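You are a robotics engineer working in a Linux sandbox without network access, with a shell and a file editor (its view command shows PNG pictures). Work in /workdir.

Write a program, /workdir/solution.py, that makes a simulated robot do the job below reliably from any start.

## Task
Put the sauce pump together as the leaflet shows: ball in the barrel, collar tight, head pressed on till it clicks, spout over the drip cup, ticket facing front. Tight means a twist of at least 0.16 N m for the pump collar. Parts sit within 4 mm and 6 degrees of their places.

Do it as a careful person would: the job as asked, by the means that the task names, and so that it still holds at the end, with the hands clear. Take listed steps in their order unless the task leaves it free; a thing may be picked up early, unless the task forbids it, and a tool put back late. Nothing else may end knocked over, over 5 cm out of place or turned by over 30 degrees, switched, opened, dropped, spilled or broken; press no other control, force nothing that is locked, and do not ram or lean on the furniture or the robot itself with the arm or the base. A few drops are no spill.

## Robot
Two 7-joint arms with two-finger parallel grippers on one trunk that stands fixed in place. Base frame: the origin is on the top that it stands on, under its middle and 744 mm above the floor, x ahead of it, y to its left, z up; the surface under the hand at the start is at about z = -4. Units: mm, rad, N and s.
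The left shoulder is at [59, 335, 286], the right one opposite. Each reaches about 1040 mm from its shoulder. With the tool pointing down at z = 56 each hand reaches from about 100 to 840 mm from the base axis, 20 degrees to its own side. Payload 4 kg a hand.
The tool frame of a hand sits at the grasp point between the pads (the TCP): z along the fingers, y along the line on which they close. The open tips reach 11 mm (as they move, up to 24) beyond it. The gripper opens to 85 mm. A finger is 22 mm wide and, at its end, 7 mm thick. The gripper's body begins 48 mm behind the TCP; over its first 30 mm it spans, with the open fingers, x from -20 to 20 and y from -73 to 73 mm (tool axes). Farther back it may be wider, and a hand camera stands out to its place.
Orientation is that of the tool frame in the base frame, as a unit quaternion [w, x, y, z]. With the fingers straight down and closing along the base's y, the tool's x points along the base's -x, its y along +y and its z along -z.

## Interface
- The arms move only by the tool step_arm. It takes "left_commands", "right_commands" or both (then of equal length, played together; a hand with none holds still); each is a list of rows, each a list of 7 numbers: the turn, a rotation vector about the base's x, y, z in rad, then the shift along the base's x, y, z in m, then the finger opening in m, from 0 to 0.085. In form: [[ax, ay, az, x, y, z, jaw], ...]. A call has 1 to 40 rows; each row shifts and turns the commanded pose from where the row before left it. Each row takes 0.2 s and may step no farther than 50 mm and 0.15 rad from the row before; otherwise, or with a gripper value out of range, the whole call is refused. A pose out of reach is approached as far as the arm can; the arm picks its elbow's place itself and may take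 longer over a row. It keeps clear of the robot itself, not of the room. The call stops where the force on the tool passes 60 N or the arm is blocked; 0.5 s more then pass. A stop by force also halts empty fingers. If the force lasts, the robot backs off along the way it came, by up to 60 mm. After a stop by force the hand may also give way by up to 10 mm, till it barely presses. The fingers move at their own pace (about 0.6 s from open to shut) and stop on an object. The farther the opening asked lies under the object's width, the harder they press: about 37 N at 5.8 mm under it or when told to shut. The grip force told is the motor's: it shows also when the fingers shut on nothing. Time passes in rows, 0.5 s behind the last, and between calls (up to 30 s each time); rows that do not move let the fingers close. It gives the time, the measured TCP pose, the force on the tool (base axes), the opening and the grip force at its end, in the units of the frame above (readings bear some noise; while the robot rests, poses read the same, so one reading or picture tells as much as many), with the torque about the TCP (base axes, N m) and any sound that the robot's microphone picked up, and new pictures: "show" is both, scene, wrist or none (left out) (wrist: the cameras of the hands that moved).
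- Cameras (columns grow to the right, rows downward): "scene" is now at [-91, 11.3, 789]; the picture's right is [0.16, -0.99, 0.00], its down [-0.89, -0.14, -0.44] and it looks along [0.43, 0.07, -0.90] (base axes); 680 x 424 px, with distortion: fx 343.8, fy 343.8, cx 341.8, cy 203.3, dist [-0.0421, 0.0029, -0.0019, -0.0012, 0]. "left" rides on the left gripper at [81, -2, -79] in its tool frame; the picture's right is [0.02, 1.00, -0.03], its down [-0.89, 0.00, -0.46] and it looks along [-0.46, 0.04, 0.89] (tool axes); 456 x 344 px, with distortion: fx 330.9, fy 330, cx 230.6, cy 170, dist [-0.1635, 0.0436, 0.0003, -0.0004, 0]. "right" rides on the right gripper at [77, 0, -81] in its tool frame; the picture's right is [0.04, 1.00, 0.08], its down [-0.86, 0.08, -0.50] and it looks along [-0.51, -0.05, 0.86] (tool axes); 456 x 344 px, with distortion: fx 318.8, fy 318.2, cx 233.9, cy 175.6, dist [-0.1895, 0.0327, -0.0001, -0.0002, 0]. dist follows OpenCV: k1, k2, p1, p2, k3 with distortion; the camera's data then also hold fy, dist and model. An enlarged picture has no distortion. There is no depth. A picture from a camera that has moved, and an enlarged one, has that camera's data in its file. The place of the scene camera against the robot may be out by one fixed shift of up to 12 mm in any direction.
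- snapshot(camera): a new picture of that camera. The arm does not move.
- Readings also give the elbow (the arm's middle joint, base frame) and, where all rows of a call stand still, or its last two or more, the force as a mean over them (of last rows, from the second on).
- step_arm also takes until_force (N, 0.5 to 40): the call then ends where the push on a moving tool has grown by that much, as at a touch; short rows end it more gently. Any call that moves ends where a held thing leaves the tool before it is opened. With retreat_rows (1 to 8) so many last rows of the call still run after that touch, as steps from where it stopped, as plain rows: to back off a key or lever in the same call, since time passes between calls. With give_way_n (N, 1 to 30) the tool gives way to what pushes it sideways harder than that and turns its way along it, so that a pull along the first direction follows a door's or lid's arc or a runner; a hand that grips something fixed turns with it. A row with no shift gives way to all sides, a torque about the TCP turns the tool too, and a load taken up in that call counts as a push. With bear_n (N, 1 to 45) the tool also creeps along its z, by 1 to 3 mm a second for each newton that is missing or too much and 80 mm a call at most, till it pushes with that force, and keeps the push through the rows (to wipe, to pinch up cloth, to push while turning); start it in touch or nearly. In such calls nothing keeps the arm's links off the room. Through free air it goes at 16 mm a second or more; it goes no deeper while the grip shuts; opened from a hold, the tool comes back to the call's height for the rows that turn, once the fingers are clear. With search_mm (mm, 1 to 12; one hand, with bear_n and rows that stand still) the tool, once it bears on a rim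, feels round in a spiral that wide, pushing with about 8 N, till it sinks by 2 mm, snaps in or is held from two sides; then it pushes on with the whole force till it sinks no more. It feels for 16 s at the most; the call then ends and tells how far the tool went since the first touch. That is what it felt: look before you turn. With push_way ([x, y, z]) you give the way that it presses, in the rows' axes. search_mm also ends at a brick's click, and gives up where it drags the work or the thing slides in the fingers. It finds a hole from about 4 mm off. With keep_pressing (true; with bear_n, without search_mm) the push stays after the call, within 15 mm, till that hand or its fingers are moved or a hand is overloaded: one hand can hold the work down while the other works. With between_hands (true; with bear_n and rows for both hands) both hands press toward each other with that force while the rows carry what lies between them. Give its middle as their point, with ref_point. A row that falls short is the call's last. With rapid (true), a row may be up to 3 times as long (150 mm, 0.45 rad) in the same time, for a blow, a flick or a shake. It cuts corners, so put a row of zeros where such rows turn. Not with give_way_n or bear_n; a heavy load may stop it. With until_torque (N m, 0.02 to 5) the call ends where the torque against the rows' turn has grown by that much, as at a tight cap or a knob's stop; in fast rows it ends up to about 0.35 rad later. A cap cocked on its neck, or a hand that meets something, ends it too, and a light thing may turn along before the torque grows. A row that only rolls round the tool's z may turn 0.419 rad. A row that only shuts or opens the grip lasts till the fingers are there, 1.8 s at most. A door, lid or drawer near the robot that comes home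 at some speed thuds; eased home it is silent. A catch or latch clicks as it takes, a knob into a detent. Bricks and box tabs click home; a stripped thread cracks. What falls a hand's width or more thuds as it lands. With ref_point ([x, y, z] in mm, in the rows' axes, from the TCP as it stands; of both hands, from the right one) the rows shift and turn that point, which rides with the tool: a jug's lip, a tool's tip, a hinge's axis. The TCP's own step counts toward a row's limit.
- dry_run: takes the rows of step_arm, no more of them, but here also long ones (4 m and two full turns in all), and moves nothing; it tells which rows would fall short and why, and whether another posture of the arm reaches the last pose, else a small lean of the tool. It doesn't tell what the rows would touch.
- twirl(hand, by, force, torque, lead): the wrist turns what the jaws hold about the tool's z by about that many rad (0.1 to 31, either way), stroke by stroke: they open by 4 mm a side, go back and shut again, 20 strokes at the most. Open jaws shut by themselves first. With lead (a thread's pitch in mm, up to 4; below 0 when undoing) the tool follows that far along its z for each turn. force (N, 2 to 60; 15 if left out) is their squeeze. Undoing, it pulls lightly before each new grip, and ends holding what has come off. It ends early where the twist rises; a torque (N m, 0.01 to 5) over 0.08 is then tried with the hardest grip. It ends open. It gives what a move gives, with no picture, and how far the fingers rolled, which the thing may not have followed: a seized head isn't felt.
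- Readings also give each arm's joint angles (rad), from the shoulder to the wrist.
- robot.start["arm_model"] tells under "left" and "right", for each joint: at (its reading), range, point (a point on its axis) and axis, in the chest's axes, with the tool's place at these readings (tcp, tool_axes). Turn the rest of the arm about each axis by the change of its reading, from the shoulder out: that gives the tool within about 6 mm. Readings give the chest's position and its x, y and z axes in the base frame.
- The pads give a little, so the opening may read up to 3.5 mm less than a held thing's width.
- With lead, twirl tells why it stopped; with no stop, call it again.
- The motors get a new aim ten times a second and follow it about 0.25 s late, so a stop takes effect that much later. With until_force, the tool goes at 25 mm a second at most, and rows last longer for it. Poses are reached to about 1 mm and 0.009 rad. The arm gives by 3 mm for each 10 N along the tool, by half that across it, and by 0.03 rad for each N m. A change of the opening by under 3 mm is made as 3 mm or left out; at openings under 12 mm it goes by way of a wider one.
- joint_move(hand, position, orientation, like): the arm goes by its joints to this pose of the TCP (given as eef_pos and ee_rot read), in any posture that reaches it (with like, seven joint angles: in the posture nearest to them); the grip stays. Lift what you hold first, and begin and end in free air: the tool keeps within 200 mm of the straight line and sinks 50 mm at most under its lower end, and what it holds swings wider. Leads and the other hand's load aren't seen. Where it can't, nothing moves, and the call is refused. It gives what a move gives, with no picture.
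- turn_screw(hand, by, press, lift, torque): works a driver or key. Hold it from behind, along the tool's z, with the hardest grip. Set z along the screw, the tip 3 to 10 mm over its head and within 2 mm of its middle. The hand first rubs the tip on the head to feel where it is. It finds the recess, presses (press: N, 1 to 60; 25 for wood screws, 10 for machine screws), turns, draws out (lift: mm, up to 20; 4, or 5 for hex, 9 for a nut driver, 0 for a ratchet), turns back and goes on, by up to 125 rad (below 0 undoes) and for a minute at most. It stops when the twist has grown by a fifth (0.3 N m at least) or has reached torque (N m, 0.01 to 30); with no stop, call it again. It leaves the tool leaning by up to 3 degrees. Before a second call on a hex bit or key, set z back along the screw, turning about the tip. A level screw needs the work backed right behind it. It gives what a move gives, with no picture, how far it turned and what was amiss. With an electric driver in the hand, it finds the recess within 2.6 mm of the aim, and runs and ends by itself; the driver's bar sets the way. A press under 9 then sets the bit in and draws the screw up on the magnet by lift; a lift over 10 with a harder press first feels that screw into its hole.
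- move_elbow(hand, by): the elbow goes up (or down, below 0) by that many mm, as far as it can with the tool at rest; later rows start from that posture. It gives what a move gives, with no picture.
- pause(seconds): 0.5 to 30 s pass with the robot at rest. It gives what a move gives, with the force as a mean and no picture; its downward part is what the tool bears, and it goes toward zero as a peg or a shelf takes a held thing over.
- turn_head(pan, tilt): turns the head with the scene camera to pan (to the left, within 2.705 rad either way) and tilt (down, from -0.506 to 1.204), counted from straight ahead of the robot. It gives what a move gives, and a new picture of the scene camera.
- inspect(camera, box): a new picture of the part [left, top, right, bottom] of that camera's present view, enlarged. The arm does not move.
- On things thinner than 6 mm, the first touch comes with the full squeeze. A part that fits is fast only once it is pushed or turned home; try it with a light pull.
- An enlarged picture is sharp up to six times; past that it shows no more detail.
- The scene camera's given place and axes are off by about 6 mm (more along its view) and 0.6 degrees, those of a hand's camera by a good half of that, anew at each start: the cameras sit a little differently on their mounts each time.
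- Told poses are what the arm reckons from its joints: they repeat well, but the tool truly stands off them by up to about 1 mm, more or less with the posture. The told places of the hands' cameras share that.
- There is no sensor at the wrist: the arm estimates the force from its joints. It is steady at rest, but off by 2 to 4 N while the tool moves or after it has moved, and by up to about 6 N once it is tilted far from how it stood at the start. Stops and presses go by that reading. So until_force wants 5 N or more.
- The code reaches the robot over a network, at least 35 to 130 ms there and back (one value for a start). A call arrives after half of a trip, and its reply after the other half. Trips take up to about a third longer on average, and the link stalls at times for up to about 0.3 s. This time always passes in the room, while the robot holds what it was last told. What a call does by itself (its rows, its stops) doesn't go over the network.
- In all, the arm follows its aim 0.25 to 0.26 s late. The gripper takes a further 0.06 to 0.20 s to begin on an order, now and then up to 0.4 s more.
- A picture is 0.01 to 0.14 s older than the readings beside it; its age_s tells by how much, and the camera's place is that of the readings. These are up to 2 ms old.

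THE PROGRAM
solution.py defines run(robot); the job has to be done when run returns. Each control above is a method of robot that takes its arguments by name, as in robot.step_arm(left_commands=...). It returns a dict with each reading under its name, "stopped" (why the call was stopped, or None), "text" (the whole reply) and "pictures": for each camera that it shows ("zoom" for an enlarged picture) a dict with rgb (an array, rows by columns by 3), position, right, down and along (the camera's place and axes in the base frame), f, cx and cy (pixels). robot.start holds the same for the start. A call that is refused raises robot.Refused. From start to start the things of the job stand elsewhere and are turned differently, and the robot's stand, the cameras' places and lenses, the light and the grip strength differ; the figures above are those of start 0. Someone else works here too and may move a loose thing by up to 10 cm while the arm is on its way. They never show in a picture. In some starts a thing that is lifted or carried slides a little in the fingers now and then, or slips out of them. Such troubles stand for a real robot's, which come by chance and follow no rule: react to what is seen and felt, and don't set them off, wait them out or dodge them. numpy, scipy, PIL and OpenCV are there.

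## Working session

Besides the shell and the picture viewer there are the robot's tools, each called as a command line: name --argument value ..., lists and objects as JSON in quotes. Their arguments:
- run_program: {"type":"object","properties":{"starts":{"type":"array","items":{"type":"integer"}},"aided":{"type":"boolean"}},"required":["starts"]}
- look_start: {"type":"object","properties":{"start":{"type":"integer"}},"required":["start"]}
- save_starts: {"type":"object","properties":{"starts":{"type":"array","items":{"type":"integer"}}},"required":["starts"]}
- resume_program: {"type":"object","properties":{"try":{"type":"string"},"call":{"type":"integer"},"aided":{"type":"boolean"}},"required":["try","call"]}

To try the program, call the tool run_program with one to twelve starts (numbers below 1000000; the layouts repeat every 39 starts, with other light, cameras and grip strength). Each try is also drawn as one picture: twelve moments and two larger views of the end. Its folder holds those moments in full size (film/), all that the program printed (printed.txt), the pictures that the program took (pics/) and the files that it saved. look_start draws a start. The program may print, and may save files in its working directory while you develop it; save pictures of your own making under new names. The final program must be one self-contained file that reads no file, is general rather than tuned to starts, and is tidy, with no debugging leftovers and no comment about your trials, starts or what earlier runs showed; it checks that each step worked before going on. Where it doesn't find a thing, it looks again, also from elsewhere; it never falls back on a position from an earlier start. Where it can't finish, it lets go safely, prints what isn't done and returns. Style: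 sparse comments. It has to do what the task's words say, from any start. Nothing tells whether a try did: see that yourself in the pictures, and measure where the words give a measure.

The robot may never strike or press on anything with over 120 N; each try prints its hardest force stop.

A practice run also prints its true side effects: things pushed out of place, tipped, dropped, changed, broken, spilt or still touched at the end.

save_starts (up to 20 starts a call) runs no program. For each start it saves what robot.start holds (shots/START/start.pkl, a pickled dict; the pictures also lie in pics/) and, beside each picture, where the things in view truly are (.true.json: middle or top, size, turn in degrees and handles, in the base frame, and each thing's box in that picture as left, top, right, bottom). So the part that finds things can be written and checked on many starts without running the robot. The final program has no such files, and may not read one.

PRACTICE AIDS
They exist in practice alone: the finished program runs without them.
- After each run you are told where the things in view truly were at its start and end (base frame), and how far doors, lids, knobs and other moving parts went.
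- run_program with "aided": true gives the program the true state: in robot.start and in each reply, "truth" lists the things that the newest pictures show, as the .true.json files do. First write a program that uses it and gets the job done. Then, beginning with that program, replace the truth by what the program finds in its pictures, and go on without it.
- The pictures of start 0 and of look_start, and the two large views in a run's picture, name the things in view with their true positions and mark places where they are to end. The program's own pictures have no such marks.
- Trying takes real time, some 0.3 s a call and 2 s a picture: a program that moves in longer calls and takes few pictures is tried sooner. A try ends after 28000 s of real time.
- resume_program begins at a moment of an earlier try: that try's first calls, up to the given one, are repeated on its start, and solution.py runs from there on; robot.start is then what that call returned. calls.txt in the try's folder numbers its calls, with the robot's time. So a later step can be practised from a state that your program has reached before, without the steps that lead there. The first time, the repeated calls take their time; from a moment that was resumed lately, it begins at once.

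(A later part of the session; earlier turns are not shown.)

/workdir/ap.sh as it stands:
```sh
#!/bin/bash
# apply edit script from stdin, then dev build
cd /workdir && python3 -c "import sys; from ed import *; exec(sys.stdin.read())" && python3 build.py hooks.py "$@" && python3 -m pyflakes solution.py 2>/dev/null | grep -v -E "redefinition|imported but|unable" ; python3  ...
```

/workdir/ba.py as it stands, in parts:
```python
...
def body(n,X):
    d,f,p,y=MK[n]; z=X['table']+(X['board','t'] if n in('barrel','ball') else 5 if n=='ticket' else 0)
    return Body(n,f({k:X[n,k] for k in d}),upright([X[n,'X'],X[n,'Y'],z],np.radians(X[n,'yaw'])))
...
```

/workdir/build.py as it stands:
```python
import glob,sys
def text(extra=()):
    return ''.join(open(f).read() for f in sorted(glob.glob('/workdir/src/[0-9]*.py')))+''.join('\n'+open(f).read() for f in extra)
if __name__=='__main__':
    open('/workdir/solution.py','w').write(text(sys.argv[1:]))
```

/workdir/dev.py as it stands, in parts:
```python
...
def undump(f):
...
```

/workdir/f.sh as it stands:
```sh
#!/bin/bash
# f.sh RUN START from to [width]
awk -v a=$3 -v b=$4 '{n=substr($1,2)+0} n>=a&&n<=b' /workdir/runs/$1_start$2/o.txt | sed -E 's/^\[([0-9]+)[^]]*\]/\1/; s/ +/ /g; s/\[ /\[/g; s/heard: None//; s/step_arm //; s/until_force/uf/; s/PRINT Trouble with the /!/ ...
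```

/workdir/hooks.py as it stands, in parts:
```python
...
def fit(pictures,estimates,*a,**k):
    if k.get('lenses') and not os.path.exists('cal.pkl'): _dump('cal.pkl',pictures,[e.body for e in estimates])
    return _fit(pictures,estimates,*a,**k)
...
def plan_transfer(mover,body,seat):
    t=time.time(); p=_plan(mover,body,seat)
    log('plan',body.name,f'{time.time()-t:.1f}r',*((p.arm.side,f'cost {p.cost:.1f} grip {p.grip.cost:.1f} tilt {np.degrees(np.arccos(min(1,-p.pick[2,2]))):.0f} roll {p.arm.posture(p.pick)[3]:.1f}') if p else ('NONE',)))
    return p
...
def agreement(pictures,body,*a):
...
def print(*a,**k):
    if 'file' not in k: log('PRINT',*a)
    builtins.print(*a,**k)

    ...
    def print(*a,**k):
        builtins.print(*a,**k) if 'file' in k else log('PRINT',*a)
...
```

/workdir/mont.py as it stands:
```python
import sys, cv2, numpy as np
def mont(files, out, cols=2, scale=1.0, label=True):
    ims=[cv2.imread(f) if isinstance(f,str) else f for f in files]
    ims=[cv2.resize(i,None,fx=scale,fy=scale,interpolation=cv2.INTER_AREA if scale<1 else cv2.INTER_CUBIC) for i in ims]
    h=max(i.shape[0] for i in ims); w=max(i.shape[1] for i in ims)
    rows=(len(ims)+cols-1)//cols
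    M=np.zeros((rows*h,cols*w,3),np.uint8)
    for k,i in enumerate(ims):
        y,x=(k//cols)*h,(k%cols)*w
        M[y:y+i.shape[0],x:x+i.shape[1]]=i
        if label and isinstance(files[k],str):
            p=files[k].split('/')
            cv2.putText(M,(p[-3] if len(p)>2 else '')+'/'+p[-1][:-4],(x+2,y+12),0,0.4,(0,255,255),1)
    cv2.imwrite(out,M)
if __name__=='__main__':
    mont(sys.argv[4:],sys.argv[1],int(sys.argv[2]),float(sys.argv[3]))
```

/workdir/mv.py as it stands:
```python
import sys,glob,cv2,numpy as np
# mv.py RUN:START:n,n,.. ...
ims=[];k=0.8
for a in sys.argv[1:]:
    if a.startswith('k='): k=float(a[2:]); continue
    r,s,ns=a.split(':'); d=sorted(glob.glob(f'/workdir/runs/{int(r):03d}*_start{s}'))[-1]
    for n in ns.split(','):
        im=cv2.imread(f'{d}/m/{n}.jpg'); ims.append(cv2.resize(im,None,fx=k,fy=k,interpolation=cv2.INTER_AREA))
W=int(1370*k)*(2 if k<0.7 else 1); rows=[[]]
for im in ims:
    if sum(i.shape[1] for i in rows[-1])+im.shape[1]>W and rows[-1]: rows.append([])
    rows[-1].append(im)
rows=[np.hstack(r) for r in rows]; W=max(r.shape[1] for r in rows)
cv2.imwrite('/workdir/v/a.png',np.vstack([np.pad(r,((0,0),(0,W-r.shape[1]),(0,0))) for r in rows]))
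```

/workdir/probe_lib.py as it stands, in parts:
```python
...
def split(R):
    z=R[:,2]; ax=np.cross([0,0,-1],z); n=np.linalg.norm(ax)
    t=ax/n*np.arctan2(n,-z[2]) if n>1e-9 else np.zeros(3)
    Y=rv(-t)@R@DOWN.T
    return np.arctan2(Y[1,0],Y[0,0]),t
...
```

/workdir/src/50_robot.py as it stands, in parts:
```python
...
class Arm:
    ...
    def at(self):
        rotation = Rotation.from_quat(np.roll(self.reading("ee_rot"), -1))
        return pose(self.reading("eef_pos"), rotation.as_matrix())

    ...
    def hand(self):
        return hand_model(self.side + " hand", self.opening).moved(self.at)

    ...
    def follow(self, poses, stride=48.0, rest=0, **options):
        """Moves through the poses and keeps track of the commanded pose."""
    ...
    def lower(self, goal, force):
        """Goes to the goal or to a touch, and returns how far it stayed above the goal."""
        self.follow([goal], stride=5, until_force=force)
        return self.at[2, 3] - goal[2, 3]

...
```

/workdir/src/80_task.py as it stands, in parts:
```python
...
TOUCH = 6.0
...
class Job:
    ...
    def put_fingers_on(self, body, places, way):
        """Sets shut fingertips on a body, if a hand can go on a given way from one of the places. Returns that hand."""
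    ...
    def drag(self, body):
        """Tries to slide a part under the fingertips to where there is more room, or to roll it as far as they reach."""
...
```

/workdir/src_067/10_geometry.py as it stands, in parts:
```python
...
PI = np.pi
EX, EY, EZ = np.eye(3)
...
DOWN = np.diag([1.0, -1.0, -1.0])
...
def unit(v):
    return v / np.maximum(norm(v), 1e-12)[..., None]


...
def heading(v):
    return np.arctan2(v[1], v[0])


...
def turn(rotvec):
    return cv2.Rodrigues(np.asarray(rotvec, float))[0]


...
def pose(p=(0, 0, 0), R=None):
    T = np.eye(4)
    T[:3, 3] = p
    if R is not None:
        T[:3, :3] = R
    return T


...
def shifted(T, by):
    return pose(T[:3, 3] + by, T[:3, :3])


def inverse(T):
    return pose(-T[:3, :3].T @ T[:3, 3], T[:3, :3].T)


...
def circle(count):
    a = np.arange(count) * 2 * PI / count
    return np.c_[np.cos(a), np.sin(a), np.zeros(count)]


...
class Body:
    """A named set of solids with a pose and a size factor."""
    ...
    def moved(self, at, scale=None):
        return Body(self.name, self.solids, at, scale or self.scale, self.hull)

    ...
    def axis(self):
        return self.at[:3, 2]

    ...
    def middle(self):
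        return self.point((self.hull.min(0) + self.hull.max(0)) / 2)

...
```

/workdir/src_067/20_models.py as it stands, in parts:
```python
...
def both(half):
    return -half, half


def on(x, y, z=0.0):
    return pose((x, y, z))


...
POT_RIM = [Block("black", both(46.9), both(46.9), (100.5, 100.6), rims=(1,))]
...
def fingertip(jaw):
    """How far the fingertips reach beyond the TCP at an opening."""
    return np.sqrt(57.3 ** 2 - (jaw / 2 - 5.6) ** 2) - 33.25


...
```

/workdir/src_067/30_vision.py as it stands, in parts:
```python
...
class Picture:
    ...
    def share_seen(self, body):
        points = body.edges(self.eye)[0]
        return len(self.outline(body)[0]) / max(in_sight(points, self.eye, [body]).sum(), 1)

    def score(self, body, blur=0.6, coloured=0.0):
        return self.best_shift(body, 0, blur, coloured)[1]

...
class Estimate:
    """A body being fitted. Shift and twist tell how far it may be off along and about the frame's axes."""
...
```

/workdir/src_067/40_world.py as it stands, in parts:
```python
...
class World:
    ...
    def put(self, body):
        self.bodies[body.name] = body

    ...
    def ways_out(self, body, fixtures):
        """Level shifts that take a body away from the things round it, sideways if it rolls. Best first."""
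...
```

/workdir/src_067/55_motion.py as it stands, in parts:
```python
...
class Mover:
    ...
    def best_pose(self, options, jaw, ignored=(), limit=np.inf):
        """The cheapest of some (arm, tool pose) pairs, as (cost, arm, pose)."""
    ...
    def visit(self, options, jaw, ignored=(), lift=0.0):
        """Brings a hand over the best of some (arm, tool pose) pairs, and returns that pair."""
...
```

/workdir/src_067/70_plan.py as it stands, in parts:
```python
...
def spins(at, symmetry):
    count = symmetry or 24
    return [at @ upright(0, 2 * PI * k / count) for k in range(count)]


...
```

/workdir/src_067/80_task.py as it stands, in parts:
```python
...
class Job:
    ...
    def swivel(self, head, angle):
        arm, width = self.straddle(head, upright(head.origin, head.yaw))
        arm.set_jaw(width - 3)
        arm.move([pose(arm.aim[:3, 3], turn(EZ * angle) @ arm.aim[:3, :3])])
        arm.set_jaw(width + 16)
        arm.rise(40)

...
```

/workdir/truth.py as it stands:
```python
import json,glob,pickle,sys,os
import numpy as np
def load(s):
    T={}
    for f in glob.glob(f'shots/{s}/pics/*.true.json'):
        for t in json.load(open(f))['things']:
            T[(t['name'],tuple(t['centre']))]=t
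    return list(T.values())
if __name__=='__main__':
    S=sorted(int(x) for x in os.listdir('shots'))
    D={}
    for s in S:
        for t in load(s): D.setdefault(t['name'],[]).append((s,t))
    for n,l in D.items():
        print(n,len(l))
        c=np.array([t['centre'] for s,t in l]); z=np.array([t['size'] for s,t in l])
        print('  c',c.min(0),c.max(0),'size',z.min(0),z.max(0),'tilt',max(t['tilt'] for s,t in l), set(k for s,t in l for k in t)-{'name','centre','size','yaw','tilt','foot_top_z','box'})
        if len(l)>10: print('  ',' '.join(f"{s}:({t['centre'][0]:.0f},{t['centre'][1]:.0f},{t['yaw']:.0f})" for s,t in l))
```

View /workdir/v/a.png

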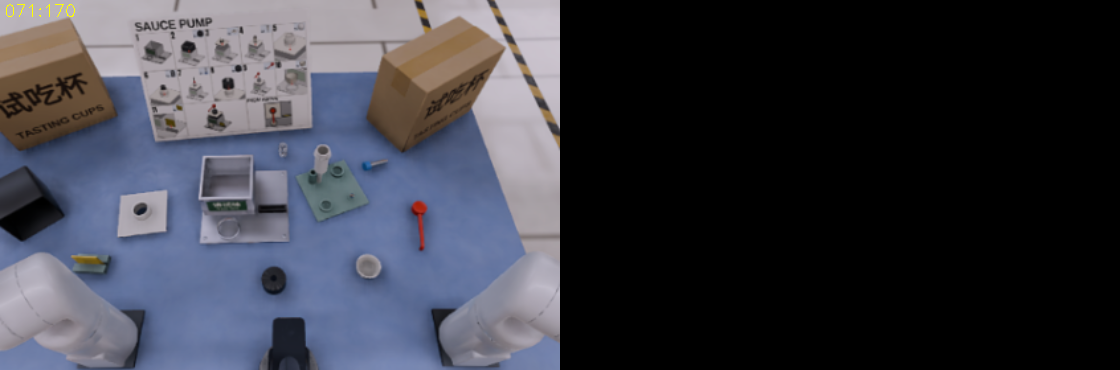

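```bash
cd /workdir && python3 mv.py k=0.6 071:170:24,27; cat st.py; cat t38.py | head -40; ls runs/071_start170/*.pkl; cat ds.py | head -30
```

```text
# load a pickled Job state offline
import sys,types,pickle,build,time
def load(f):
    m=types.ModuleType('<run_path>'); sys.modules['<run_path>']=m
    exec(compile(build.text(['/workdir/hooks.py']).replace("file=open('o.txt','a')","file=sys.stdout"),'sol','exec'),m.__dict__)
    return m,pickle.load(open(f,'rb'))[0]
from st import *
import numpy as np, itertools
m,j=load('runs/053_start83/state_931.pkl')
b=j.world['ticket']
print(b.middle,b.top,b.foot,j.world.table,[ (x.name,x.middle.round()) for x in j.world.without()])
room=j.world.room_gauge(b,j.rig.fixtures)
print('room0',room(np.zeros(3)))
print(j.world.ways_out(b,j.rig.fixtures))
for w in m.circle(12):
    print(w.round(1),[round(room(w*s)) for s in range(0,150,20)])
poses=[at@m.pose(m.EZ*m.fingertip(0),m.DOWN) for at in m.spins(m.upright((*b.middle[:2],b.top),0),12)]
for arm in j.rig.arms:
    print([(round(j.mover.effort(arm,T),1),round(j.mover.crowding(T,0,['ticket']),1)) for T in poses])
g=m.grips_on(b); print(len(g))
for x in g[:30]:
    T=b.at@x.tool; h=m.hand_model('hand',x.jaw).moved(T)
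    print(round(x.cost,1),x.jaw,[round(j.mover.effort(a,T),1) for a in j.rig.arms],j.mover.crowding(T,x.jaw,['ticket']),[(o.name,round(h.clearance(o.cloud,16),1)) for o in j.world.without('ticket') if h.clearance(o.cloud,16)<5], round(h.foot-j.world.table,1))
runs/071_start170/cal.pkl
runs/071_start170/state_pot.pkl
from dev import *
import truth as _t
NM={'square sauce pot':'pot','sauce pot lid':'lid','pump barrel':'barrel','valve ball':'ball','pump spring':'spring','pump plunger':'plunger','drip cup':'cup','oyster sauce ticket':'ticket','pump collar':'collar','pump head':'head','ticket rest':'rest','draining board':'board','leaflet':'leaflet','tasting cups carton':'carton','child shirts carton':'carton'}
RUNS={int(d.split('start')[1])%39:d for d in sorted(glob.glob('/workdir/runs/01[567]_start*'))}
def load(l):
    S,D=pickle.load(open(RUNS[l]+'/data.pkl','rb')); T={}
    L=_t.load(l)
    for r in [S]+[d[3] for d in D]:
        t=r.get('truth',[]); L+=t['things'] if isinstance(t,dict) else t
    for t in L:
        n=NM.get(t['name'])
        if n=='carton': n+=('X' if 'child' in t['name'] else 'L' if t['centre'][1]>0 else 'R')
        if n: T[n]=t
    return S,D,T
def tbody(n,t,T):
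    k=n[:6] if n.startswith('carton') else n
    sc=T['pot']['size'][2]/101*0.5+T['barrel']['size'][2]/128.9*0.5
    if k not in SHAPES: return None
    b=Body(n,SHAPES[k],upright((0,0,0),np.radians(t['yaw']+(0 if n=='spring' else 90))),sc)
    if t['tilt']>45: return None
    c=b.middle
    return b.moved(shifted(b.at,np.r_[np.array(t['centre'][:2])-c[:2],t['foot_top_z'][0]]))
class FakeRobot:
    Refused=RuntimeError
    def __init__(s,S): s.start=S
def setup(l):
    S,D,T=load(l); rig=Rig(FakeRobot(S)); P=[]
    for tag,cam,d,r in D:
        rig.readings.update(r)
        lens=rig.scene if cam=='scene' else rig.arms[cam=='right'].lens
```

View /workdir/v/a.png

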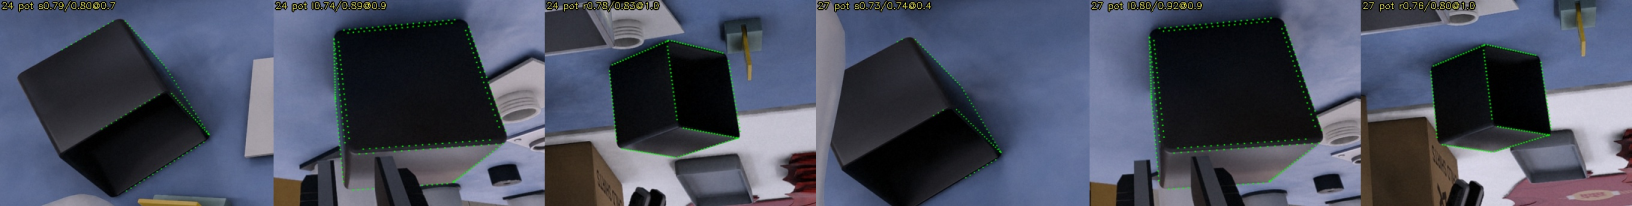

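```bash
cd /workdir && grep -l "find_mouth" t*.py; cat t41.py | head -30; cat rm.py | head -30; sed -n 79,100p src/20_models.py; grep -n "POT_RIM" src/*
```

```text
t40.py
t41.py
from dev import *
log=print
G=Sight.measure.__globals__
_fm=G['find_mouth']
def show(t,P,b): print(t,b.middle.round(1),'axis',round(np.degrees(heading(b.axis)),1),round(b.axis[2],2),round(agreement(P,b),2),[round(p.score(b,0.5),2) for p in P],[p.offset.round(1) for p in P])
def fm(P,pot):
    rim=Body(pot.name,POT_RIM,pot.at,pot.scale)
    show('before',P,pot); print('rim',[(round(p.score(rim,0.4),2),round(unit(p.eye-rim.middle)@rim.axis,2)) for p in P])
    return _fm(P,pot)
G['find_mouth']=fm
d='runs/063_start128'
g=undump(f'{d}/m/19.pkl')[1][0]
for n in 20,21,22,23:
    P,B,R,L=undump(f'{d}/m/{n}.pkl'); w=World()
    st=[b for b in P[0].screens if b.name=='stand'][0]; w.put(st); w.table=st.origin[2]; w.scale=st.scale
    s=Sight(None,w,None); s.view=lambda *a,**k:P
    show('logged',P,B[0])
    for p in P: p.offset=np.zeros(3)
    show('guess',P,g)
    b,score,_=s.measure(g); show('after',P,b)
from dev import *
log=print
def remeasure(run,n):
    P,B,R,L=undump(f'runs/{run}/m/{n}.pkl'); w=World(); w.scale=B[0].scale
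    s=Sight(None,w,None); s.view=lambda *a,**k:P
    for p in P: p.offset=np.zeros(3)
    b,score,_=s.measure(B[0]); return B[0],b,score
if __name__=='__main__':
    for a in sys.argv[1:]:
        r,s,ns=a.split(':')
        for n in ns.split(','):
            t=time.time(); o,b,sc=remeasure(f'{r}_start{s}',n); print(a,n,b.name,*(round(np.degrees(np.arccos(x.axis[2])),1) for x in(o,b)),b.origin-o.origin,round(sc,2),round(time.time()-t,1))

MAST = Body("mast", [Round("robot", (0, 60), 62),
                     Round("robot", (60, 130), 30),
                     Block("robot", (-115, 60), both(26), (128, 152)),
                     rod(np.array([-22, 0, 160]), np.array([-150, 0, 620]), 22)])
ARM_BASE = [Block("robot", both(49), both(49), (-10, 6)), Round("robot", (6, 340), 49)]
ARM_SWEEP = [Round("robot", (200, 520), (65, 120))]
POT_RIM = [Block("black", both(46.9), both(46.9), (100.5, 100.6), rims=(1,))]
LEAFLET_FOOT = [Block("paper", (-52, 100), both(205), (0, 25))]
UPPER_ARM, FOREARM, WRIST_TO_TCP = 421.0, 314.0, 309.5
REACH, BEND = (256, 720), 1.97


def leaflet_shape(stretch):
    return [Block("paper", (0, 2), both(210), (0, 323 * stretch), at=pose((-70, 0, 2), turn(EY * 0.61)))]


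def carton_shape(stretch):
    return [Block("brown", both(75), both(120), (0, 200 * stretch))]


def fingertip(jaw):
src/20_models.py:86:POT_RIM = [Block("black", both(46.9), both(46.9), (100.5, 100.6), rims=(1,))]
src/60_sight.py:33:        rim = Body(body.name, POT_RIM, body.at, body.scale)
```

```bash
cd /workdir && cat > t42.py <<'EOF'
from dev import *
log=print
def openness(views, body):
    rim = Body(body.name, POT_RIM, body.at, body.scale)
    return [(v.lens.name[0],round(v.score(rim, 0.4),2)) for v in views if unit(v.eye - rim.middle) @ rim.axis > 0.25 and v.share_seen(rim) > 0.3]
for a in sys.argv[1:]:
  r,s,ns=a.split(':')
  for n in ns.split(','):
    P,B,R,L=undump(f'runs/{r}_start{s}/m/{n}.pkl'); pot=B[0]; print(a,n)
    centre=on(0,0,pot.height/2)
    for way in [0*EX,EX*PI,*circle(4)*PI/2]:
        b=pot.moved(pot.at@centre@pose(R=turn(way))@inverse(centre)); V=[copy(p) for p in P]
        b,=fit(V,[Estimate(b,6,0.15,0.001,pose(b.middle))],6,4)
        print('  ',b.axis.round(1),round(agreement(V,b),2),*[f'{k}{x}' for k,x in openness(V,b)])
EOF
python3 t42.py 071:170:23,26; python3 mv.py k=0.6 071:170:23,26
```

```text
071:170:23,26 23
   [ 0.8  0.6 -0. ] 0.84
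   [-0.8 -0.6  0. ] 0.78 s0.47 r0.55
   [ 0.6 -0.8 -0. ] 0.64 r0.58
   [-0.  0. -1.] 0.71
   [-0.6  0.8  0. ] 0.61 l0.36
   [-0. -0.  1.] 0.59 s0.33 l0.27
071:170:23,26 26
   [ 0.8  0.6 -0. ] 0.81
   [-0.8 -0.6  0. ] 0.74 s0.45 r0.58
   [ 0.6 -0.8 -0. ] 0.52 r0.57
   [-0.  0. -1.] 0.68
   [-0.6  0.8  0. ] 0.56
   [-0. -0.  1.] 0.55 s0.47 l0.28
```

View /workdir/v/a.png

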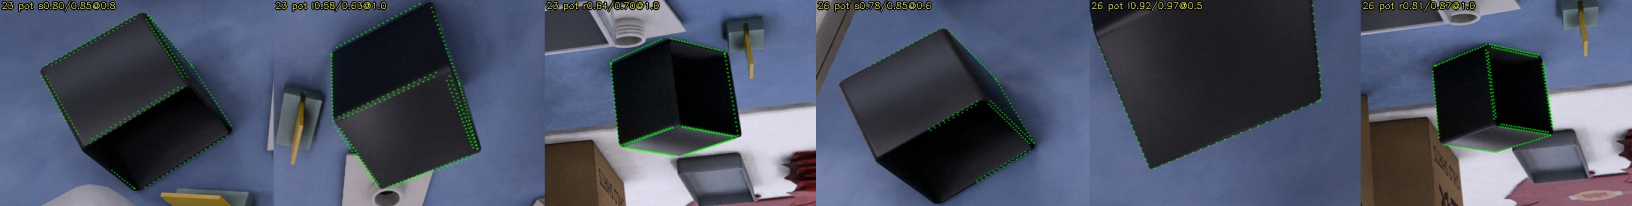

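```bash
cd /workdir && grep -n -A3 "^def steps\|^def shifted\|^def upright" src/10_geometry.py; ./ap.sh <<'EOF'
cut('80',"    def put_fingers_on(self","    def drag(self",'''    def put_fingers_on(self, body, places, way, angle=0.0, jaw=0.0):
        """Sets the fingertips on a body, if a hand can shift and turn so far from one of the places. Returns that hand."""
        poses = [at @ pose(EZ * fingertip(jaw), DOWN) for at in places]
        options = [(arm, T) for arm, T in itertools.product(self.rig.arms, poses)
                   if all(self.mover.best_pose([(arm, shifted(yawed(T, share * angle), share * way))], jaw, [body.name])[1]
                          for share in (0, 1, 0.5, 0.25, 0.75))]
        if not options:
            return None
        arm, T = self.mover.visit(options, jaw, [body.name], 15)
        arm.lower(shifted(T, EZ * (body.foot - body.top)), TOUCH)
        return arm

''')
sub('80','''        for way, leans in itertools.product(self.world.ways_out(body, self.rig.fixtures), ([0], both(0.4), both(0.7))):
''','''        ways = self.world.ways_out(body, self.rig.fixtures)
        ways.sort(key=lambda way: not plan_transfer(self.mover, body.moved(shifted(body.at, way)), None))
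        for way, leans in itertools.product(ways, ([0], both(0.4), both(0.7))):
''')
sub('80','''    def topple(self, pot):''','''    def swivel(self, pot):
        """Tries to turn a pot that lies on its side under the open fingertips, so that a hand can get at its mouth."""
        top, choices = upright((*pot.middle[:2], pot.top), heading(pot.axis) + PI / 4), []
        for angle in np.radians([sign * degrees for degrees in range(30, 181, 30) for sign in (1, -1)]):
            after = pot.moved(yawed(top, angle) @ inverse(top) @ pot.at)
            if plan := plan_transfer(self.mover, after, None):
                choices.append((plan.cost + abs(angle), angle, after))
        for _, angle, after in sorted(choices, key=first):
            if arm := self.put_fingers_on(pot, spins(top, 4), 0 * EZ, angle, 85.0):
                arm.follow([yawed(arm.aim, angle)], bear_n=2 * TOUCH, push_way=[0, 0, -1])
                self.world.put(after)
                return arm
        return None

    def topple(self, pot):''')
sub('80','''        arm = body.name == "pot" and body.axis[2] < 0.3 and self.topple(body) or self.drag(body)
''','''        fallen_pot = body.name == "pot" and body.axis[2] < 0.3
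        arm = fallen_pot and (self.topple(body) or self.swivel(body)) or self.drag(body)
''')
sub('10','''def upright(''','''def yawed(T, angle):
    return pose(T[:3, 3], turn(EZ * angle) @ T[:3, :3])


def upright(''')
EOF
python3 lint.py | tail -4; ./f.sh 071 168 0 2000 140 | awk '/STEP ticket/{f=1} f' | grep -v "plan \| m[0-9]* \(cup\|head\|lid\)" | head -42
```

```text
70:def upright(p, yaw=0.0):
71-    return pose(p, turn(EZ * yaw))
72-
73-
74:def shifted(T, by):
75-    return pose(T[:3, 3] + by, T[:3, :3])
76-
77-
unused []
stored only set()
self attrs unknown {'parent', 'CLEAR', 'part', 'LIKELY', 'ROOM', 'WAYS', 'SURE', 'catch', 'ALOFT', 'place'}
lines 2430 longest 127
733 STEP ticket
733 miss ticket 434.5 0.5 160.0
743 m79 ticket 0.75 s0.70/0.76@0.6 l0.93/0.94@1.0 r0.37/0.57@0.6 at [380.7 428.6 24.4] tilt 0.3
746 left {'uf': 8.0} pos [381.5, 431.2, 56.2] F [-1.0, 0.0, 2.2] open 17.7 stop: 
750 left {} pos [381.6, 431.4, 243.5] F [-0.5, -0.2, 0.0] open 0.0 stop: stopped in row 6 (left hand): the held thing left the tool; the com
750 !ticket: it slipped out of the fingers.
753 m80 ticket 0.06 s0.00/0.60@0.7 r0.00/0.34@0.8 at [313.7 -6.5 25.9] tilt 10.4
773 m81 ticket 0.08 s0.67/0.72@1.0 l0.00/0.19@1.0 r-0.00/-0.13@0.3 at [428.2 449.6 23.4] tilt 7.6
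775 m82 ticket 0.94 s0.94/0.94@0.9 l0.94/0.94@1.0 at [444.5 463.6 -2.6] tilt 89.7
775 miss ticket 461.1 -51.1 101.0
780 m83 ticket 0.92 s0.91/0.91@0.9 l0.94/0.95@1.0 at [444.8 462.8 -1.6] tilt 90.6
782 left {'uf': 6.0} pos [442.8, 460.8, 12.7] F [0.4, 1.5, 1.9] open 67.5 TOUCH 
783 left {'uf': 8.0} pos [442.4, 460.4, 15.9] F [1.4, 0.5, 0.1] open 67.2 stop: 
787 left {} pos [449.1, 466.4, 150.5] F [-0.5, 0.2, -1.5] open 47.7 stop: stopped in row 5 (left hand): the held thing left the tool; the co
792 m84 ticket 0.06 s-0.00/-0.01@0.6 l0.01/0.36@0.7 r0.00/0.14@0.8 at [329.2 218.2 214.1] tilt 43.6
795 m85 ticket 0.03 s-0.00/-0.15@0.7 l0.05/0.48@0.7 r0.00/0.40@0.2 at [330.7 221.3 229.6] tilt 46.1
795 !ticket: the ticket is not seen in the fingers.
798 m86 ticket 0.06 s0.00/0.61@0.7 r0.00/0.34@0.8 at [313.7 -6.5 26. ] tilt 10.3
818 m87 ticket 0.09 s0.44/0.52@1.0 l0.00/0.34@1.0 r0.00/0.57@0.3 at [445.4 467.5 22.1] tilt 12.1
820 m88 ticket 0.92 s0.91/0.92@1.0 l0.93/0.94@1.0 at [461.1 480.4 -2. ] tilt 90.3
820 miss ticket 523.2 -50.7 137.5
825 m89 ticket 0.90 s0.89/0.91@1.0 l0.91/0.94@1.0 at [461.9 479.3 -1.3] tilt 89.4
827 left {'uf': 6.0} pos [463.3, 481.3, 12.7] F [0.8, 1.0, 3.1] open 67.2 TOUCH 
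828 left {'uf': 8.0} pos [463.6, 481.0, 15.7] F [0.5, 0.5, 0.4] open 67.2 stop: 
832 left {} pos [463.2, 481.6, 147.6] F [1.6, 0.2, -0.8] open 46.8 stop: stopped in row 4 (left hand): the held thing left the tool; the com
837 m90 ticket 0.05 s0.00/0.46@0.6 l0.00/0.03@0.8 r0.00/0.49@0.7 at [260.2 -133. 221.5] tilt 129.2
840 m91 ticket 0.07 s0.00/0.45@0.5 l0.00/0.02@0.8 r0.00/0.44@0.7 at [260.6 -133.2 219.6] tilt 133.5
840 !ticket: the ticket is not seen in the fingers.
843 m92 ticket 0.06 s0.00/0.58@0.7 r0.00/0.35@0.7 at [313.6 -5.7 26.3] tilt 10.5
862 m93 ticket 0.00 s0.20/0.25@0.9 l-0.01/-0.02@1.0 at [441.3 445.2 18. ] tilt 6.5
864 m94 ticket 0.91 s0.91/0.91@1.0 l0.91/0.92@1.0 at [462.7 450.1 -1.9] tilt 90.0
864 miss ticket 495.5 -50.6 129.1
869 m95 ticket 0.92 s0.91/0.91@0.9 l0.93/0.94@1.0 at [463.1 449.5 -1.3] tilt 89.4
871 left {'uf': 6.0} pos [464.3, 451.1, 12.8] F [1.1, 1.7, 2.5] open 66.9 TOUCH 
872 left {'uf': 8.0} pos [464.9, 451.4, 16.2] F [1.6, 1.5, 1.2] open 66.9 stop: 
879 m96 ticket 0.86 s0.84/0.84@0.5 l0.90/0.90@1.0 r0.81/0.87@1.0 at [260.2 -128.1 211.3] tilt 134.7
879 slide [42.2 -0.2 -0.1] [0.7 -1.9 -180. ]
883 m97 ticket 0.75 s0.87/0.88@0.7 l0.74/0.75@1.0 at [232. 220.3 311.5] tilt 44.7
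883 slide [0.9 0.2 0.8] [-0.2 -0.5 0.3]
888 right {'uf': 8.0} pos [236.6, 197.8, 335.1] F [0.6, -0.1, -2.3] open 18.3 stop: 
900 m98 ticket 0.70 s0.87/0.88@0.3 l0.45/0.77@0.3 r0.70/0.80@0.7 at [321. -1.9 47.3] tilt 1.3
900 slide [1.4 0.2 3.8] [0.1 1.4 -0.3]
```

```bash
cd /workdir && ./ap.sh <<'EOF'
sub('55','''            except Trouble:
                options = [option''','''            except Trouble:
                if arm.load and not arm.is_gripping:
                    raise
                options = [option''')
EOF
cp drop.off drop.json; echo "071_start170/state_pot.pkl:pot" > resume.txt
```

```text
(no output)
```

resume_program --try "071_start170" --call 203 --aided true

```text
start 170: the program ran to its end; ended at 530 s after 282 calls; force stops 0; side effects: none; picture: runs/072_start170/film.png
truly, at the start (base frame, mm): square sauce pot middle [471.0, 461.0, 42.0], turned 2.0 degrees; sauce pot lid middle [327.0, 324.0, 7.0], turned -172.0 degrees; pump barrel middle [411.0, -74.0, 61.0], turned -145.0 degrees; valve ball middle [368.0, -147.0, 5.0], turned -68.0 degrees; pump spring middle [495.0, 11.0, 10.0], turned 70.0 degrees; pump plunger middle [460.0, -214.0, 1.0], turned -127.0 degrees; drip cup middle [196.0, -164.0, 5.0], turned 130.0 degrees; oyster sauce ticket middle [209.0, 407.0, 20.0], turned 87.0 degrees; pump collar middle [169.0, 29.0, 8.0], turned 36.0 degrees; pump head middle [293.0, -290.0, 6.0], turned -95.0 degrees; draining board middle [390.0, -103.0, 14.0], turned -68.0 degrees; leaflet middle [645.0, 145.0, 119.0], turned -84.0 degrees; ticket rest middle [209.0, 407.0, 0.0], turned -93.0 degrees; tasting cups carton middle [622.0, -347.0, 99.0], turned -55.0 degrees
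truly, at the end (base frame, mm): square sauce pot middle [305.0, 452.0, 41.0], turned 99.0 degrees; sauce pot lid middle [327.0, 324.0, 7.0], turned -172.0 degrees; pump barrel middle [411.0, -74.0, 61.0], turned -145.0 degrees; pump spring middle [495.0, 11.0, 10.0], turned 70.0 degrees; pump plunger middle [460.0, -214.0, 1.0], turned -127.0 degrees; drip cup middle [196.0, -164.0, 5.0], turned 130.0 degrees; oyster sauce ticket middle [209.0, 407.0, 20.0], turned 87.0 degrees; pump collar middle [169.0, 29.0, 8.0], turned 36.0 degrees; pump head middle [293.0, -290.0, 6.0], turned -95.0 degrees; ticket rest middle [209.0, 407.0, 0.0], turned -93.0 degrees
```

```bash
cd /workdir && ./f.sh 072 170 0 2000 140 | grep -v "plan pot" | head -40
```

```text
157 STEP pot
157 miss pot 342.4 -5.3 0.7
172 m1 pot 0.00 s0.00/0.02@0.8 l-0.00/-0.01@0.8 r0.00/0.07@1.0 at [471.4 461.9 42.7] tilt 0.9 err [172.4 -14.1 1.7]
179 m2 pot 0.00 s0.00/0.03@1.0 l0.00/0.00@1.0 r0.00/0.05@1.0 at [469.4 460.3 42.8] tilt 0.4 err [170.4 -15.7 1.8]
197 m3 pot 0.63 s0.81/0.88@0.8 l0.60/0.63@1.0 r0.63/0.70@1.0 at [298. 477.6 41. ] tilt 90.1 err [-1. 1.6 0. ]
203 m4 pot 0.78 s0.81/0.82@0.6 l0.73/0.88@0.9 r0.84/0.89@1.0 at [297.6 476.3 42. ] tilt 89.9 err [-1.4 0.3 1. ]
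206 m5 pot 0.78 s0.86/0.87@0.6 l0.74/0.88@0.9 r0.82/0.87@1.0 at [297.7 476.3 42. ] tilt 89.9 err [-1.3 0.3 1. ]
211 left {'uf': 6.0} pos [297.7, 476.3, 100.4] F [-0.3, 0.2, 1.6] open 85.3 TOUCH 
212 left {'bear_n': 12.0, 'push_way': [0, 0, -1]} pos [299.0, 477.6, 100.0] F [0.7, 0.3, 11.1] open 85.5 stop: 
219 m6 pot 0.74 s0.69/0.78@0.9 l0.87/0.90@1.0 r0.72/0.78@1.0 at [299.8 477.4 41.7] tilt 89.4 err [-0.2 -0.6 0.7]
224 m7 pot 0.81 l0.82/0.91@1.0 r0.78/0.85@1.0 at [299.9 477.7 41.7] tilt 89.9 err [-0.1 -0.3 0.7]
231 m8 pot 0.64 s0.72/0.86@0.8 l0.55/0.64@1.0 r0.79/0.85@1.0 at [299.2 477.8 41.9] tilt 89.5 err [-0.8 -0.2 0.9]
233 left {'uf': 8.0} pos [246.6, 525.4, 51.3] F [-2.5, 1.8, 0.1] open 16.8 stop: 
236 !pot: the fingers did not get hold of the pot.
236 miss pot 403.3 -53.6 89.7
252 m9 pot 0.32 s0.18/0.22@0.9 l0.49/0.59@1.0 r0.43/0.47@1.0 at [303.5 472.6 42.9] tilt 89.3 err [-1.5 10.6 1.9]
254 left {'uf': 8.0} pos [341.1, 533.6, 51.9] F [-1.8, 1.4, -1.6] open 16.8 stop: 
258 !pot: the fingers did not get hold of the pot.
258 miss pot 397.5 -52.4 89.6
272 m10 pot 0.57 s0.55/0.64@1.0 l0.66/0.81@0.9 r0.55/0.60@0.9 at [304.8 452.1 41.8] tilt 89.7 err [-0.2 0.1 0.8]
279 m11 pot 0.81 s0.85/0.85@0.4 l0.84/0.93@1.0 r0.78/0.85@0.9 at [305.4 452.1 41.5] tilt 89.8 err [0.4 0.1 0.5]
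286 m12 pot 0.52 s0.44/0.49@1.0 l0.65/0.80@1.0 r0.66/0.71@0.9 at [304.9 451.6 40.4] tilt 90.0 err [-0.1 -0.4 -0.6]
293 m13 pot 0.82 s0.85/0.85@0.4 l0.86/0.95@1.0 r0.77/0.84@0.9 at [305.1 452.1 41.7] tilt 89.8 err [0.1 0.1 0.7]
300 m14 pot 0.51 s0.43/0.48@1.0 l0.64/0.81@1.0 r0.63/0.68@0.9 at [304.9 451.4 40.3] tilt 90.0 err [-0.1 -0.6 -0.7]
300 !pot: there was no way to grip the pot.
300 miss pot 279.5 -55.7 90.3
316 m15 pot 0.82 s0.83/0.83@0.4 l0.85/0.93@1.0 r0.78/0.85@0.9 at [305.2 452.2 41.6] tilt 89.8 err [0.2 0.2 0.6]
323 m16 pot 0.53 s0.44/0.49@1.0 l0.67/0.82@1.0 r0.65/0.71@0.9 at [304.8 451.5 40.6] tilt 90.0 err [-0.2 -0.5 -0.4]
330 m17 pot 0.81 s0.83/0.83@0.4 l0.84/0.94@1.0 r0.78/0.85@0.9 at [305. 452.1 41.5] tilt 89.8 err [-0. 0.1 0.5]
337 m18 pot 0.55 s0.46/0.51@1.0 l0.68/0.82@1.0 r0.66/0.71@0.9 at [304.7 451.5 40.6] tilt 90.0 err [-0.3 -0.5 -0.4]
344 m19 pot 0.82 s0.83/0.83@0.4 l0.84/0.93@1.0 r0.79/0.85@0.9 at [305.2 452.1 41.5] tilt 89.8 err [0.2 0.1 0.5]
344 !pot: there was no way to grip the pot.
344 miss pot 377.2 -54.4 90.2
362 m20 pot 0.52 s0.43/0.48@1.0 l0.68/0.83@1.0 r0.63/0.68@0.9 at [305. 451.6 40.3] tilt 90.0 err [0. -0.4 -0.7]
369 m21 pot 0.82 s0.84/0.84@0.4 l0.86/0.95@1.0 r0.77/0.84@0.9 at [305.2 451.9 41.8] tilt 89.8 err [0.2 -0.1 0.8]
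376 m22 pot 0.54 s0.45/0.50@1.0 l0.68/0.83@1.0 r0.65/0.70@0.9 at [305.1 451.6 40.3] tilt 90.0 err [0.1 -0.4 -0.7]
383 m23 pot 0.81 s0.84/0.84@0.4 l0.83/0.91@1.0 r0.77/0.84@0.9 at [305.2 452.4 41.7] tilt 89.8 err [0.2 0.4 0.7]
390 m24 pot 0.54 s0.45/0.50@1.0 l0.68/0.82@1.0 r0.66/0.72@0.9 at [304.8 451.5 40.5] tilt 90.0 err [-0.2 -0.5 -0.5]
390 !pot: there was no way to grip the pot.
390 miss pot 279.6 -55.6 90.3
```

```bash
cd /workdir && python3 t42.py 072:170:6,7,8,11,12 | awk '/^072/{printf "\n%s: ",$2;next}{gsub(/ +/," ");printf "%s;",$0}'; python3 mv.py k=0.75 072:170:7,8,12
```

```text
6:  [ 0.1 -1. 0. ] 0.74 s0.6 r0.58; [-0.1 1. 0. ] 0.75 l0.39; [-1. -0.1 0. ] 0.54 s0.26; [ 0. 0. -1.] 0.68; [ 1. 0.1 -0. ] 0.57; [-0. -0. 1.] 0.57 s0.39 l0.56;
7:  [-0.1 1. 0. ] 0.81; [ 0.1 -1. 0. ] 0.75 l0.58 r0.57; [ 1. 0.1 -0. ] 0.66; [ 0. 0. -1.] 0.74; [-1. -0.1 0. ] 0.64; [ 0. -0. 1.] 0.76;
8:  [-0.1 1. 0. ] 0.67 l0.62; [ 0.1 -1. -0. ] 0.67 s0.42 r0.61; [1. 0.2 0. ] 0.53; [-0. 0. -1.] 0.57; [-1. -0.2 -0. ] 0.52 s0.29; [-0. -0. 1.] 0.5 s0.38 r0.71;
11:  [-0.2 1. 0. ] 0.61; [ 0.2 -1. 0. ] 0.58 s0.62 l0.54 r0.61; [ 1. 0.2 -0. ] 0.46; [ 0. 0. -1.] 0.5; [-1. -0.2 0. ] 0.45 s0.44; [-0. -0. 1.] 0.44 s0.2 r0.68;
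12:  [ 0.2 -1. -0. ] 0.7 s0.61 r0.64; [-0.2 1. 0. ] 0.66 l0.44; [-1. -0.2 0. ] 0.42 s0.28; [-0. 0. -1.] 0.57; [ 1. 0.2 -0. ] 0.54; [ 0. -0. 1.] 0.47 s0.35 l0.33 r0.69;
```

View /workdir/v/a.png

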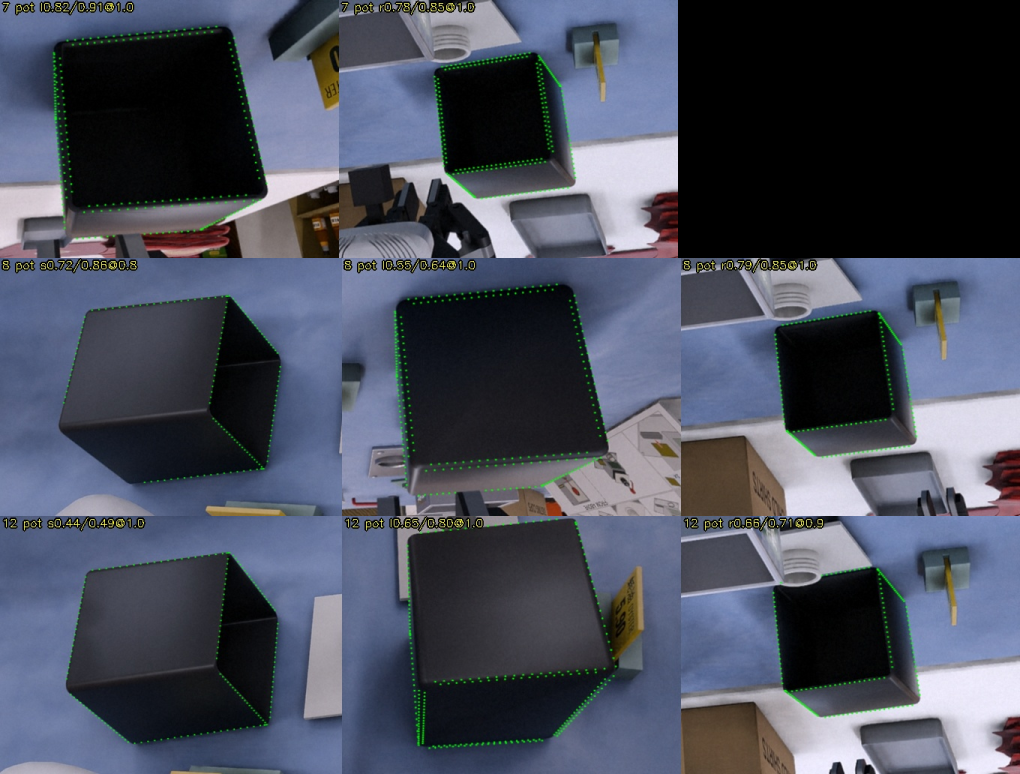

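```bash
cd /workdir && grep -E " m[0-9]+ pot 0\.[5-9].* tilt (8[0-9]|9[0-9]|17[0-9]|180)" runs/*/o.txt | sed -E 's/runs\/([0-9]+)_start([0-9]+)\/o.txt:.* m([0-9]+) pot.* tilt ([0-9]+).*/\1:\2 \3 \4/' | awk '{a[$1]=a[$1]","$2} END{for(k in a) print k":"substr(a[k],2)}' | sort | tee potlist.txt; sed -n 60,135p src/30_vision.py
```

```text
046:79:10,11,13,15,16,18,19,21,23,24,32,38,39,40,46,47,48,54,55,56,62,63
048:79:10,11,13,15,16,18,19,21,23,24,32,33,38,39,46,47,48,50,51,52,54,55,56,58,59,60,62,63,64,65,67,68,69,70,71,89,90,91,92,93,94,95
050:79:2,3,11,13,14
063:128:19,23
065:128:4,5
068:140:3
071:170:23,24,25,26,27,28,29,30,31
072:170:3,4,5,6,7,8,10,11,12,13,14,15,16,17,18,19,20,21,22,23,24,25,26,27,28,29
        for total, a, b in zip(sums, (gx, gx, gy), (gx, gy, gy)):
            cv2.accumulateProduct(a, b, total)
    for total in sums:
        cv2.GaussianBlur(total / len(planes), (0, 0), blur, total)
    return sums


def edge_field(image, blur, floor=2.0):
    """Edge direction as a doubled-angle vector whose length tends to 1 on clear edges, packed in bytes."""
    xx, xy, yy = slopes(cv2.split(image), 0.8, blur)
    total = (xx + yy + floor ** 2 / max(blur, 1)) / 127
    return cv2.merge([(part / total + 128.5).astype(np.uint8) for part in (xx - yy, 2 * xy)])


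def doubled(normals):
    return np.c_[normals[:, 0] ** 2 - normals[:, 1] ** 2, 2 * normals[:, 0] * normals[:, 1]]


def ramp(values, zero, one):
    return np.clip((values - zero) / (one - zero), 0, 1)


def speckle(light, density):
    """How much the brightness changes each mm, in the direction where it changes least."""
    xx, xy, yy = slopes([light], max(0.7 * density - 0.6, 0.1), 1.5 * density)
    return np.sqrt(np.abs((xx + yy) / 2 - np.hypot((xx - yy) / 2, xy))) * float(density)


def paint_rules(image, density, casts):
    """For each paint, a function that maps how well each pixel matches it.

    Colours are taken relative to the blue table and to the grey things in the same picture.
    """
    red, green, blue = (np.log(cv2.GaussianBlur(plane + np.float32(8), (0, 0), 0.8)) for plane in cv2.split(image))
    warm, tint, light = red - blue, green - (red + blue) / 2, (red + green + blue) / 3

    def typical(values, where, otherwise):
        values = values[::4, ::4][where[::4, ::4]]
        return float(np.median(values)) if len(values) > 50 else otherwise

    table = warm < -0.2
    light -= typical(light, table, light.mean())
    grey = (np.abs(warm - 0.07) < 0.15) & (np.abs(tint) < 0.09) & (light > 0)
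    casts.append((typical(warm, grey, 0.05), typical(tint, grey, 0.0), typical(warm, table, -0.42)))
    usual = np.median(casts, 0)
    cast = np.clip(casts[-1], usual - (0.04, 0.01, 1), usual + (0.04, 0.01, 0.1))
    warm -= cast[0]
    tint -= cast[1]
    blueness = float(cast[2] - cast[0])
    cool = warm / blueness

    def slope():
        return tint / np.maximum(warm, 0.1)

    return {
        "table": lambda: ramp(cool, 0.5, 0.7) * ramp(cool, 2.0, 1.6) * ramp(light, -1.1, -0.7),
        "white": lambda: ramp(np.abs(cool + 0.15), 0.65, 0.4) * ramp(tint + 0.1 * cool, 0.08, 0.04) * ramp(light, -0.7, -0.25),
        "paper": lambda: ramp(np.abs(cool), 0.4, 0.2),
        "steel": lambda: ramp(np.abs(cool - 0.1), 0.55, 0.3) * ramp(tint, 0.08, 0.04) * ramp(light, -1.2, -0.7),
        "black": lambda: ramp(light, -0.15, -0.6) * ramp(warm, 0.4, 0.2),
        "blue": lambda: ramp(warm - max(blueness, -0.7), -0.1, -0.3),
        "green": lambda: ramp(np.abs(cool - 0.45), 0.42, 0.25) * ramp(tint, 0.03, 0.07),
        "brown": lambda: ramp(warm, 0.2, 0.4) * ramp(np.abs(slope() - 0.12), 0.22, 0.15),
        "yellow": lambda: ramp(warm, 0.15, 0.35) * ramp(slope(), 0.22, 0.3),
        "red": lambda: ramp(warm, 0.25, 0.5) * ramp(slope() - 0.08 * warm, -0.05, -0.12),
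        "mirror": lambda: np.full_like(light, 0.7),
        "chrome": lambda: ramp(cool, 1.1, 0.7) * ramp(speckle(light, density), 0.02, 0.07),
        "wire": lambda: ramp(np.abs(cool), 1.0, 0.6) * ramp(speckle(light, density), 0.015, 0.045) * ramp(light, -1, -0.6),
    }


class Picture:
    """An enlarged, distortion-free picture and the bodies known to be in the way."""

    def __init__(self, data, lens, robot=(), subjects=None, focus=None):
        self.image = data["rgb"]
```

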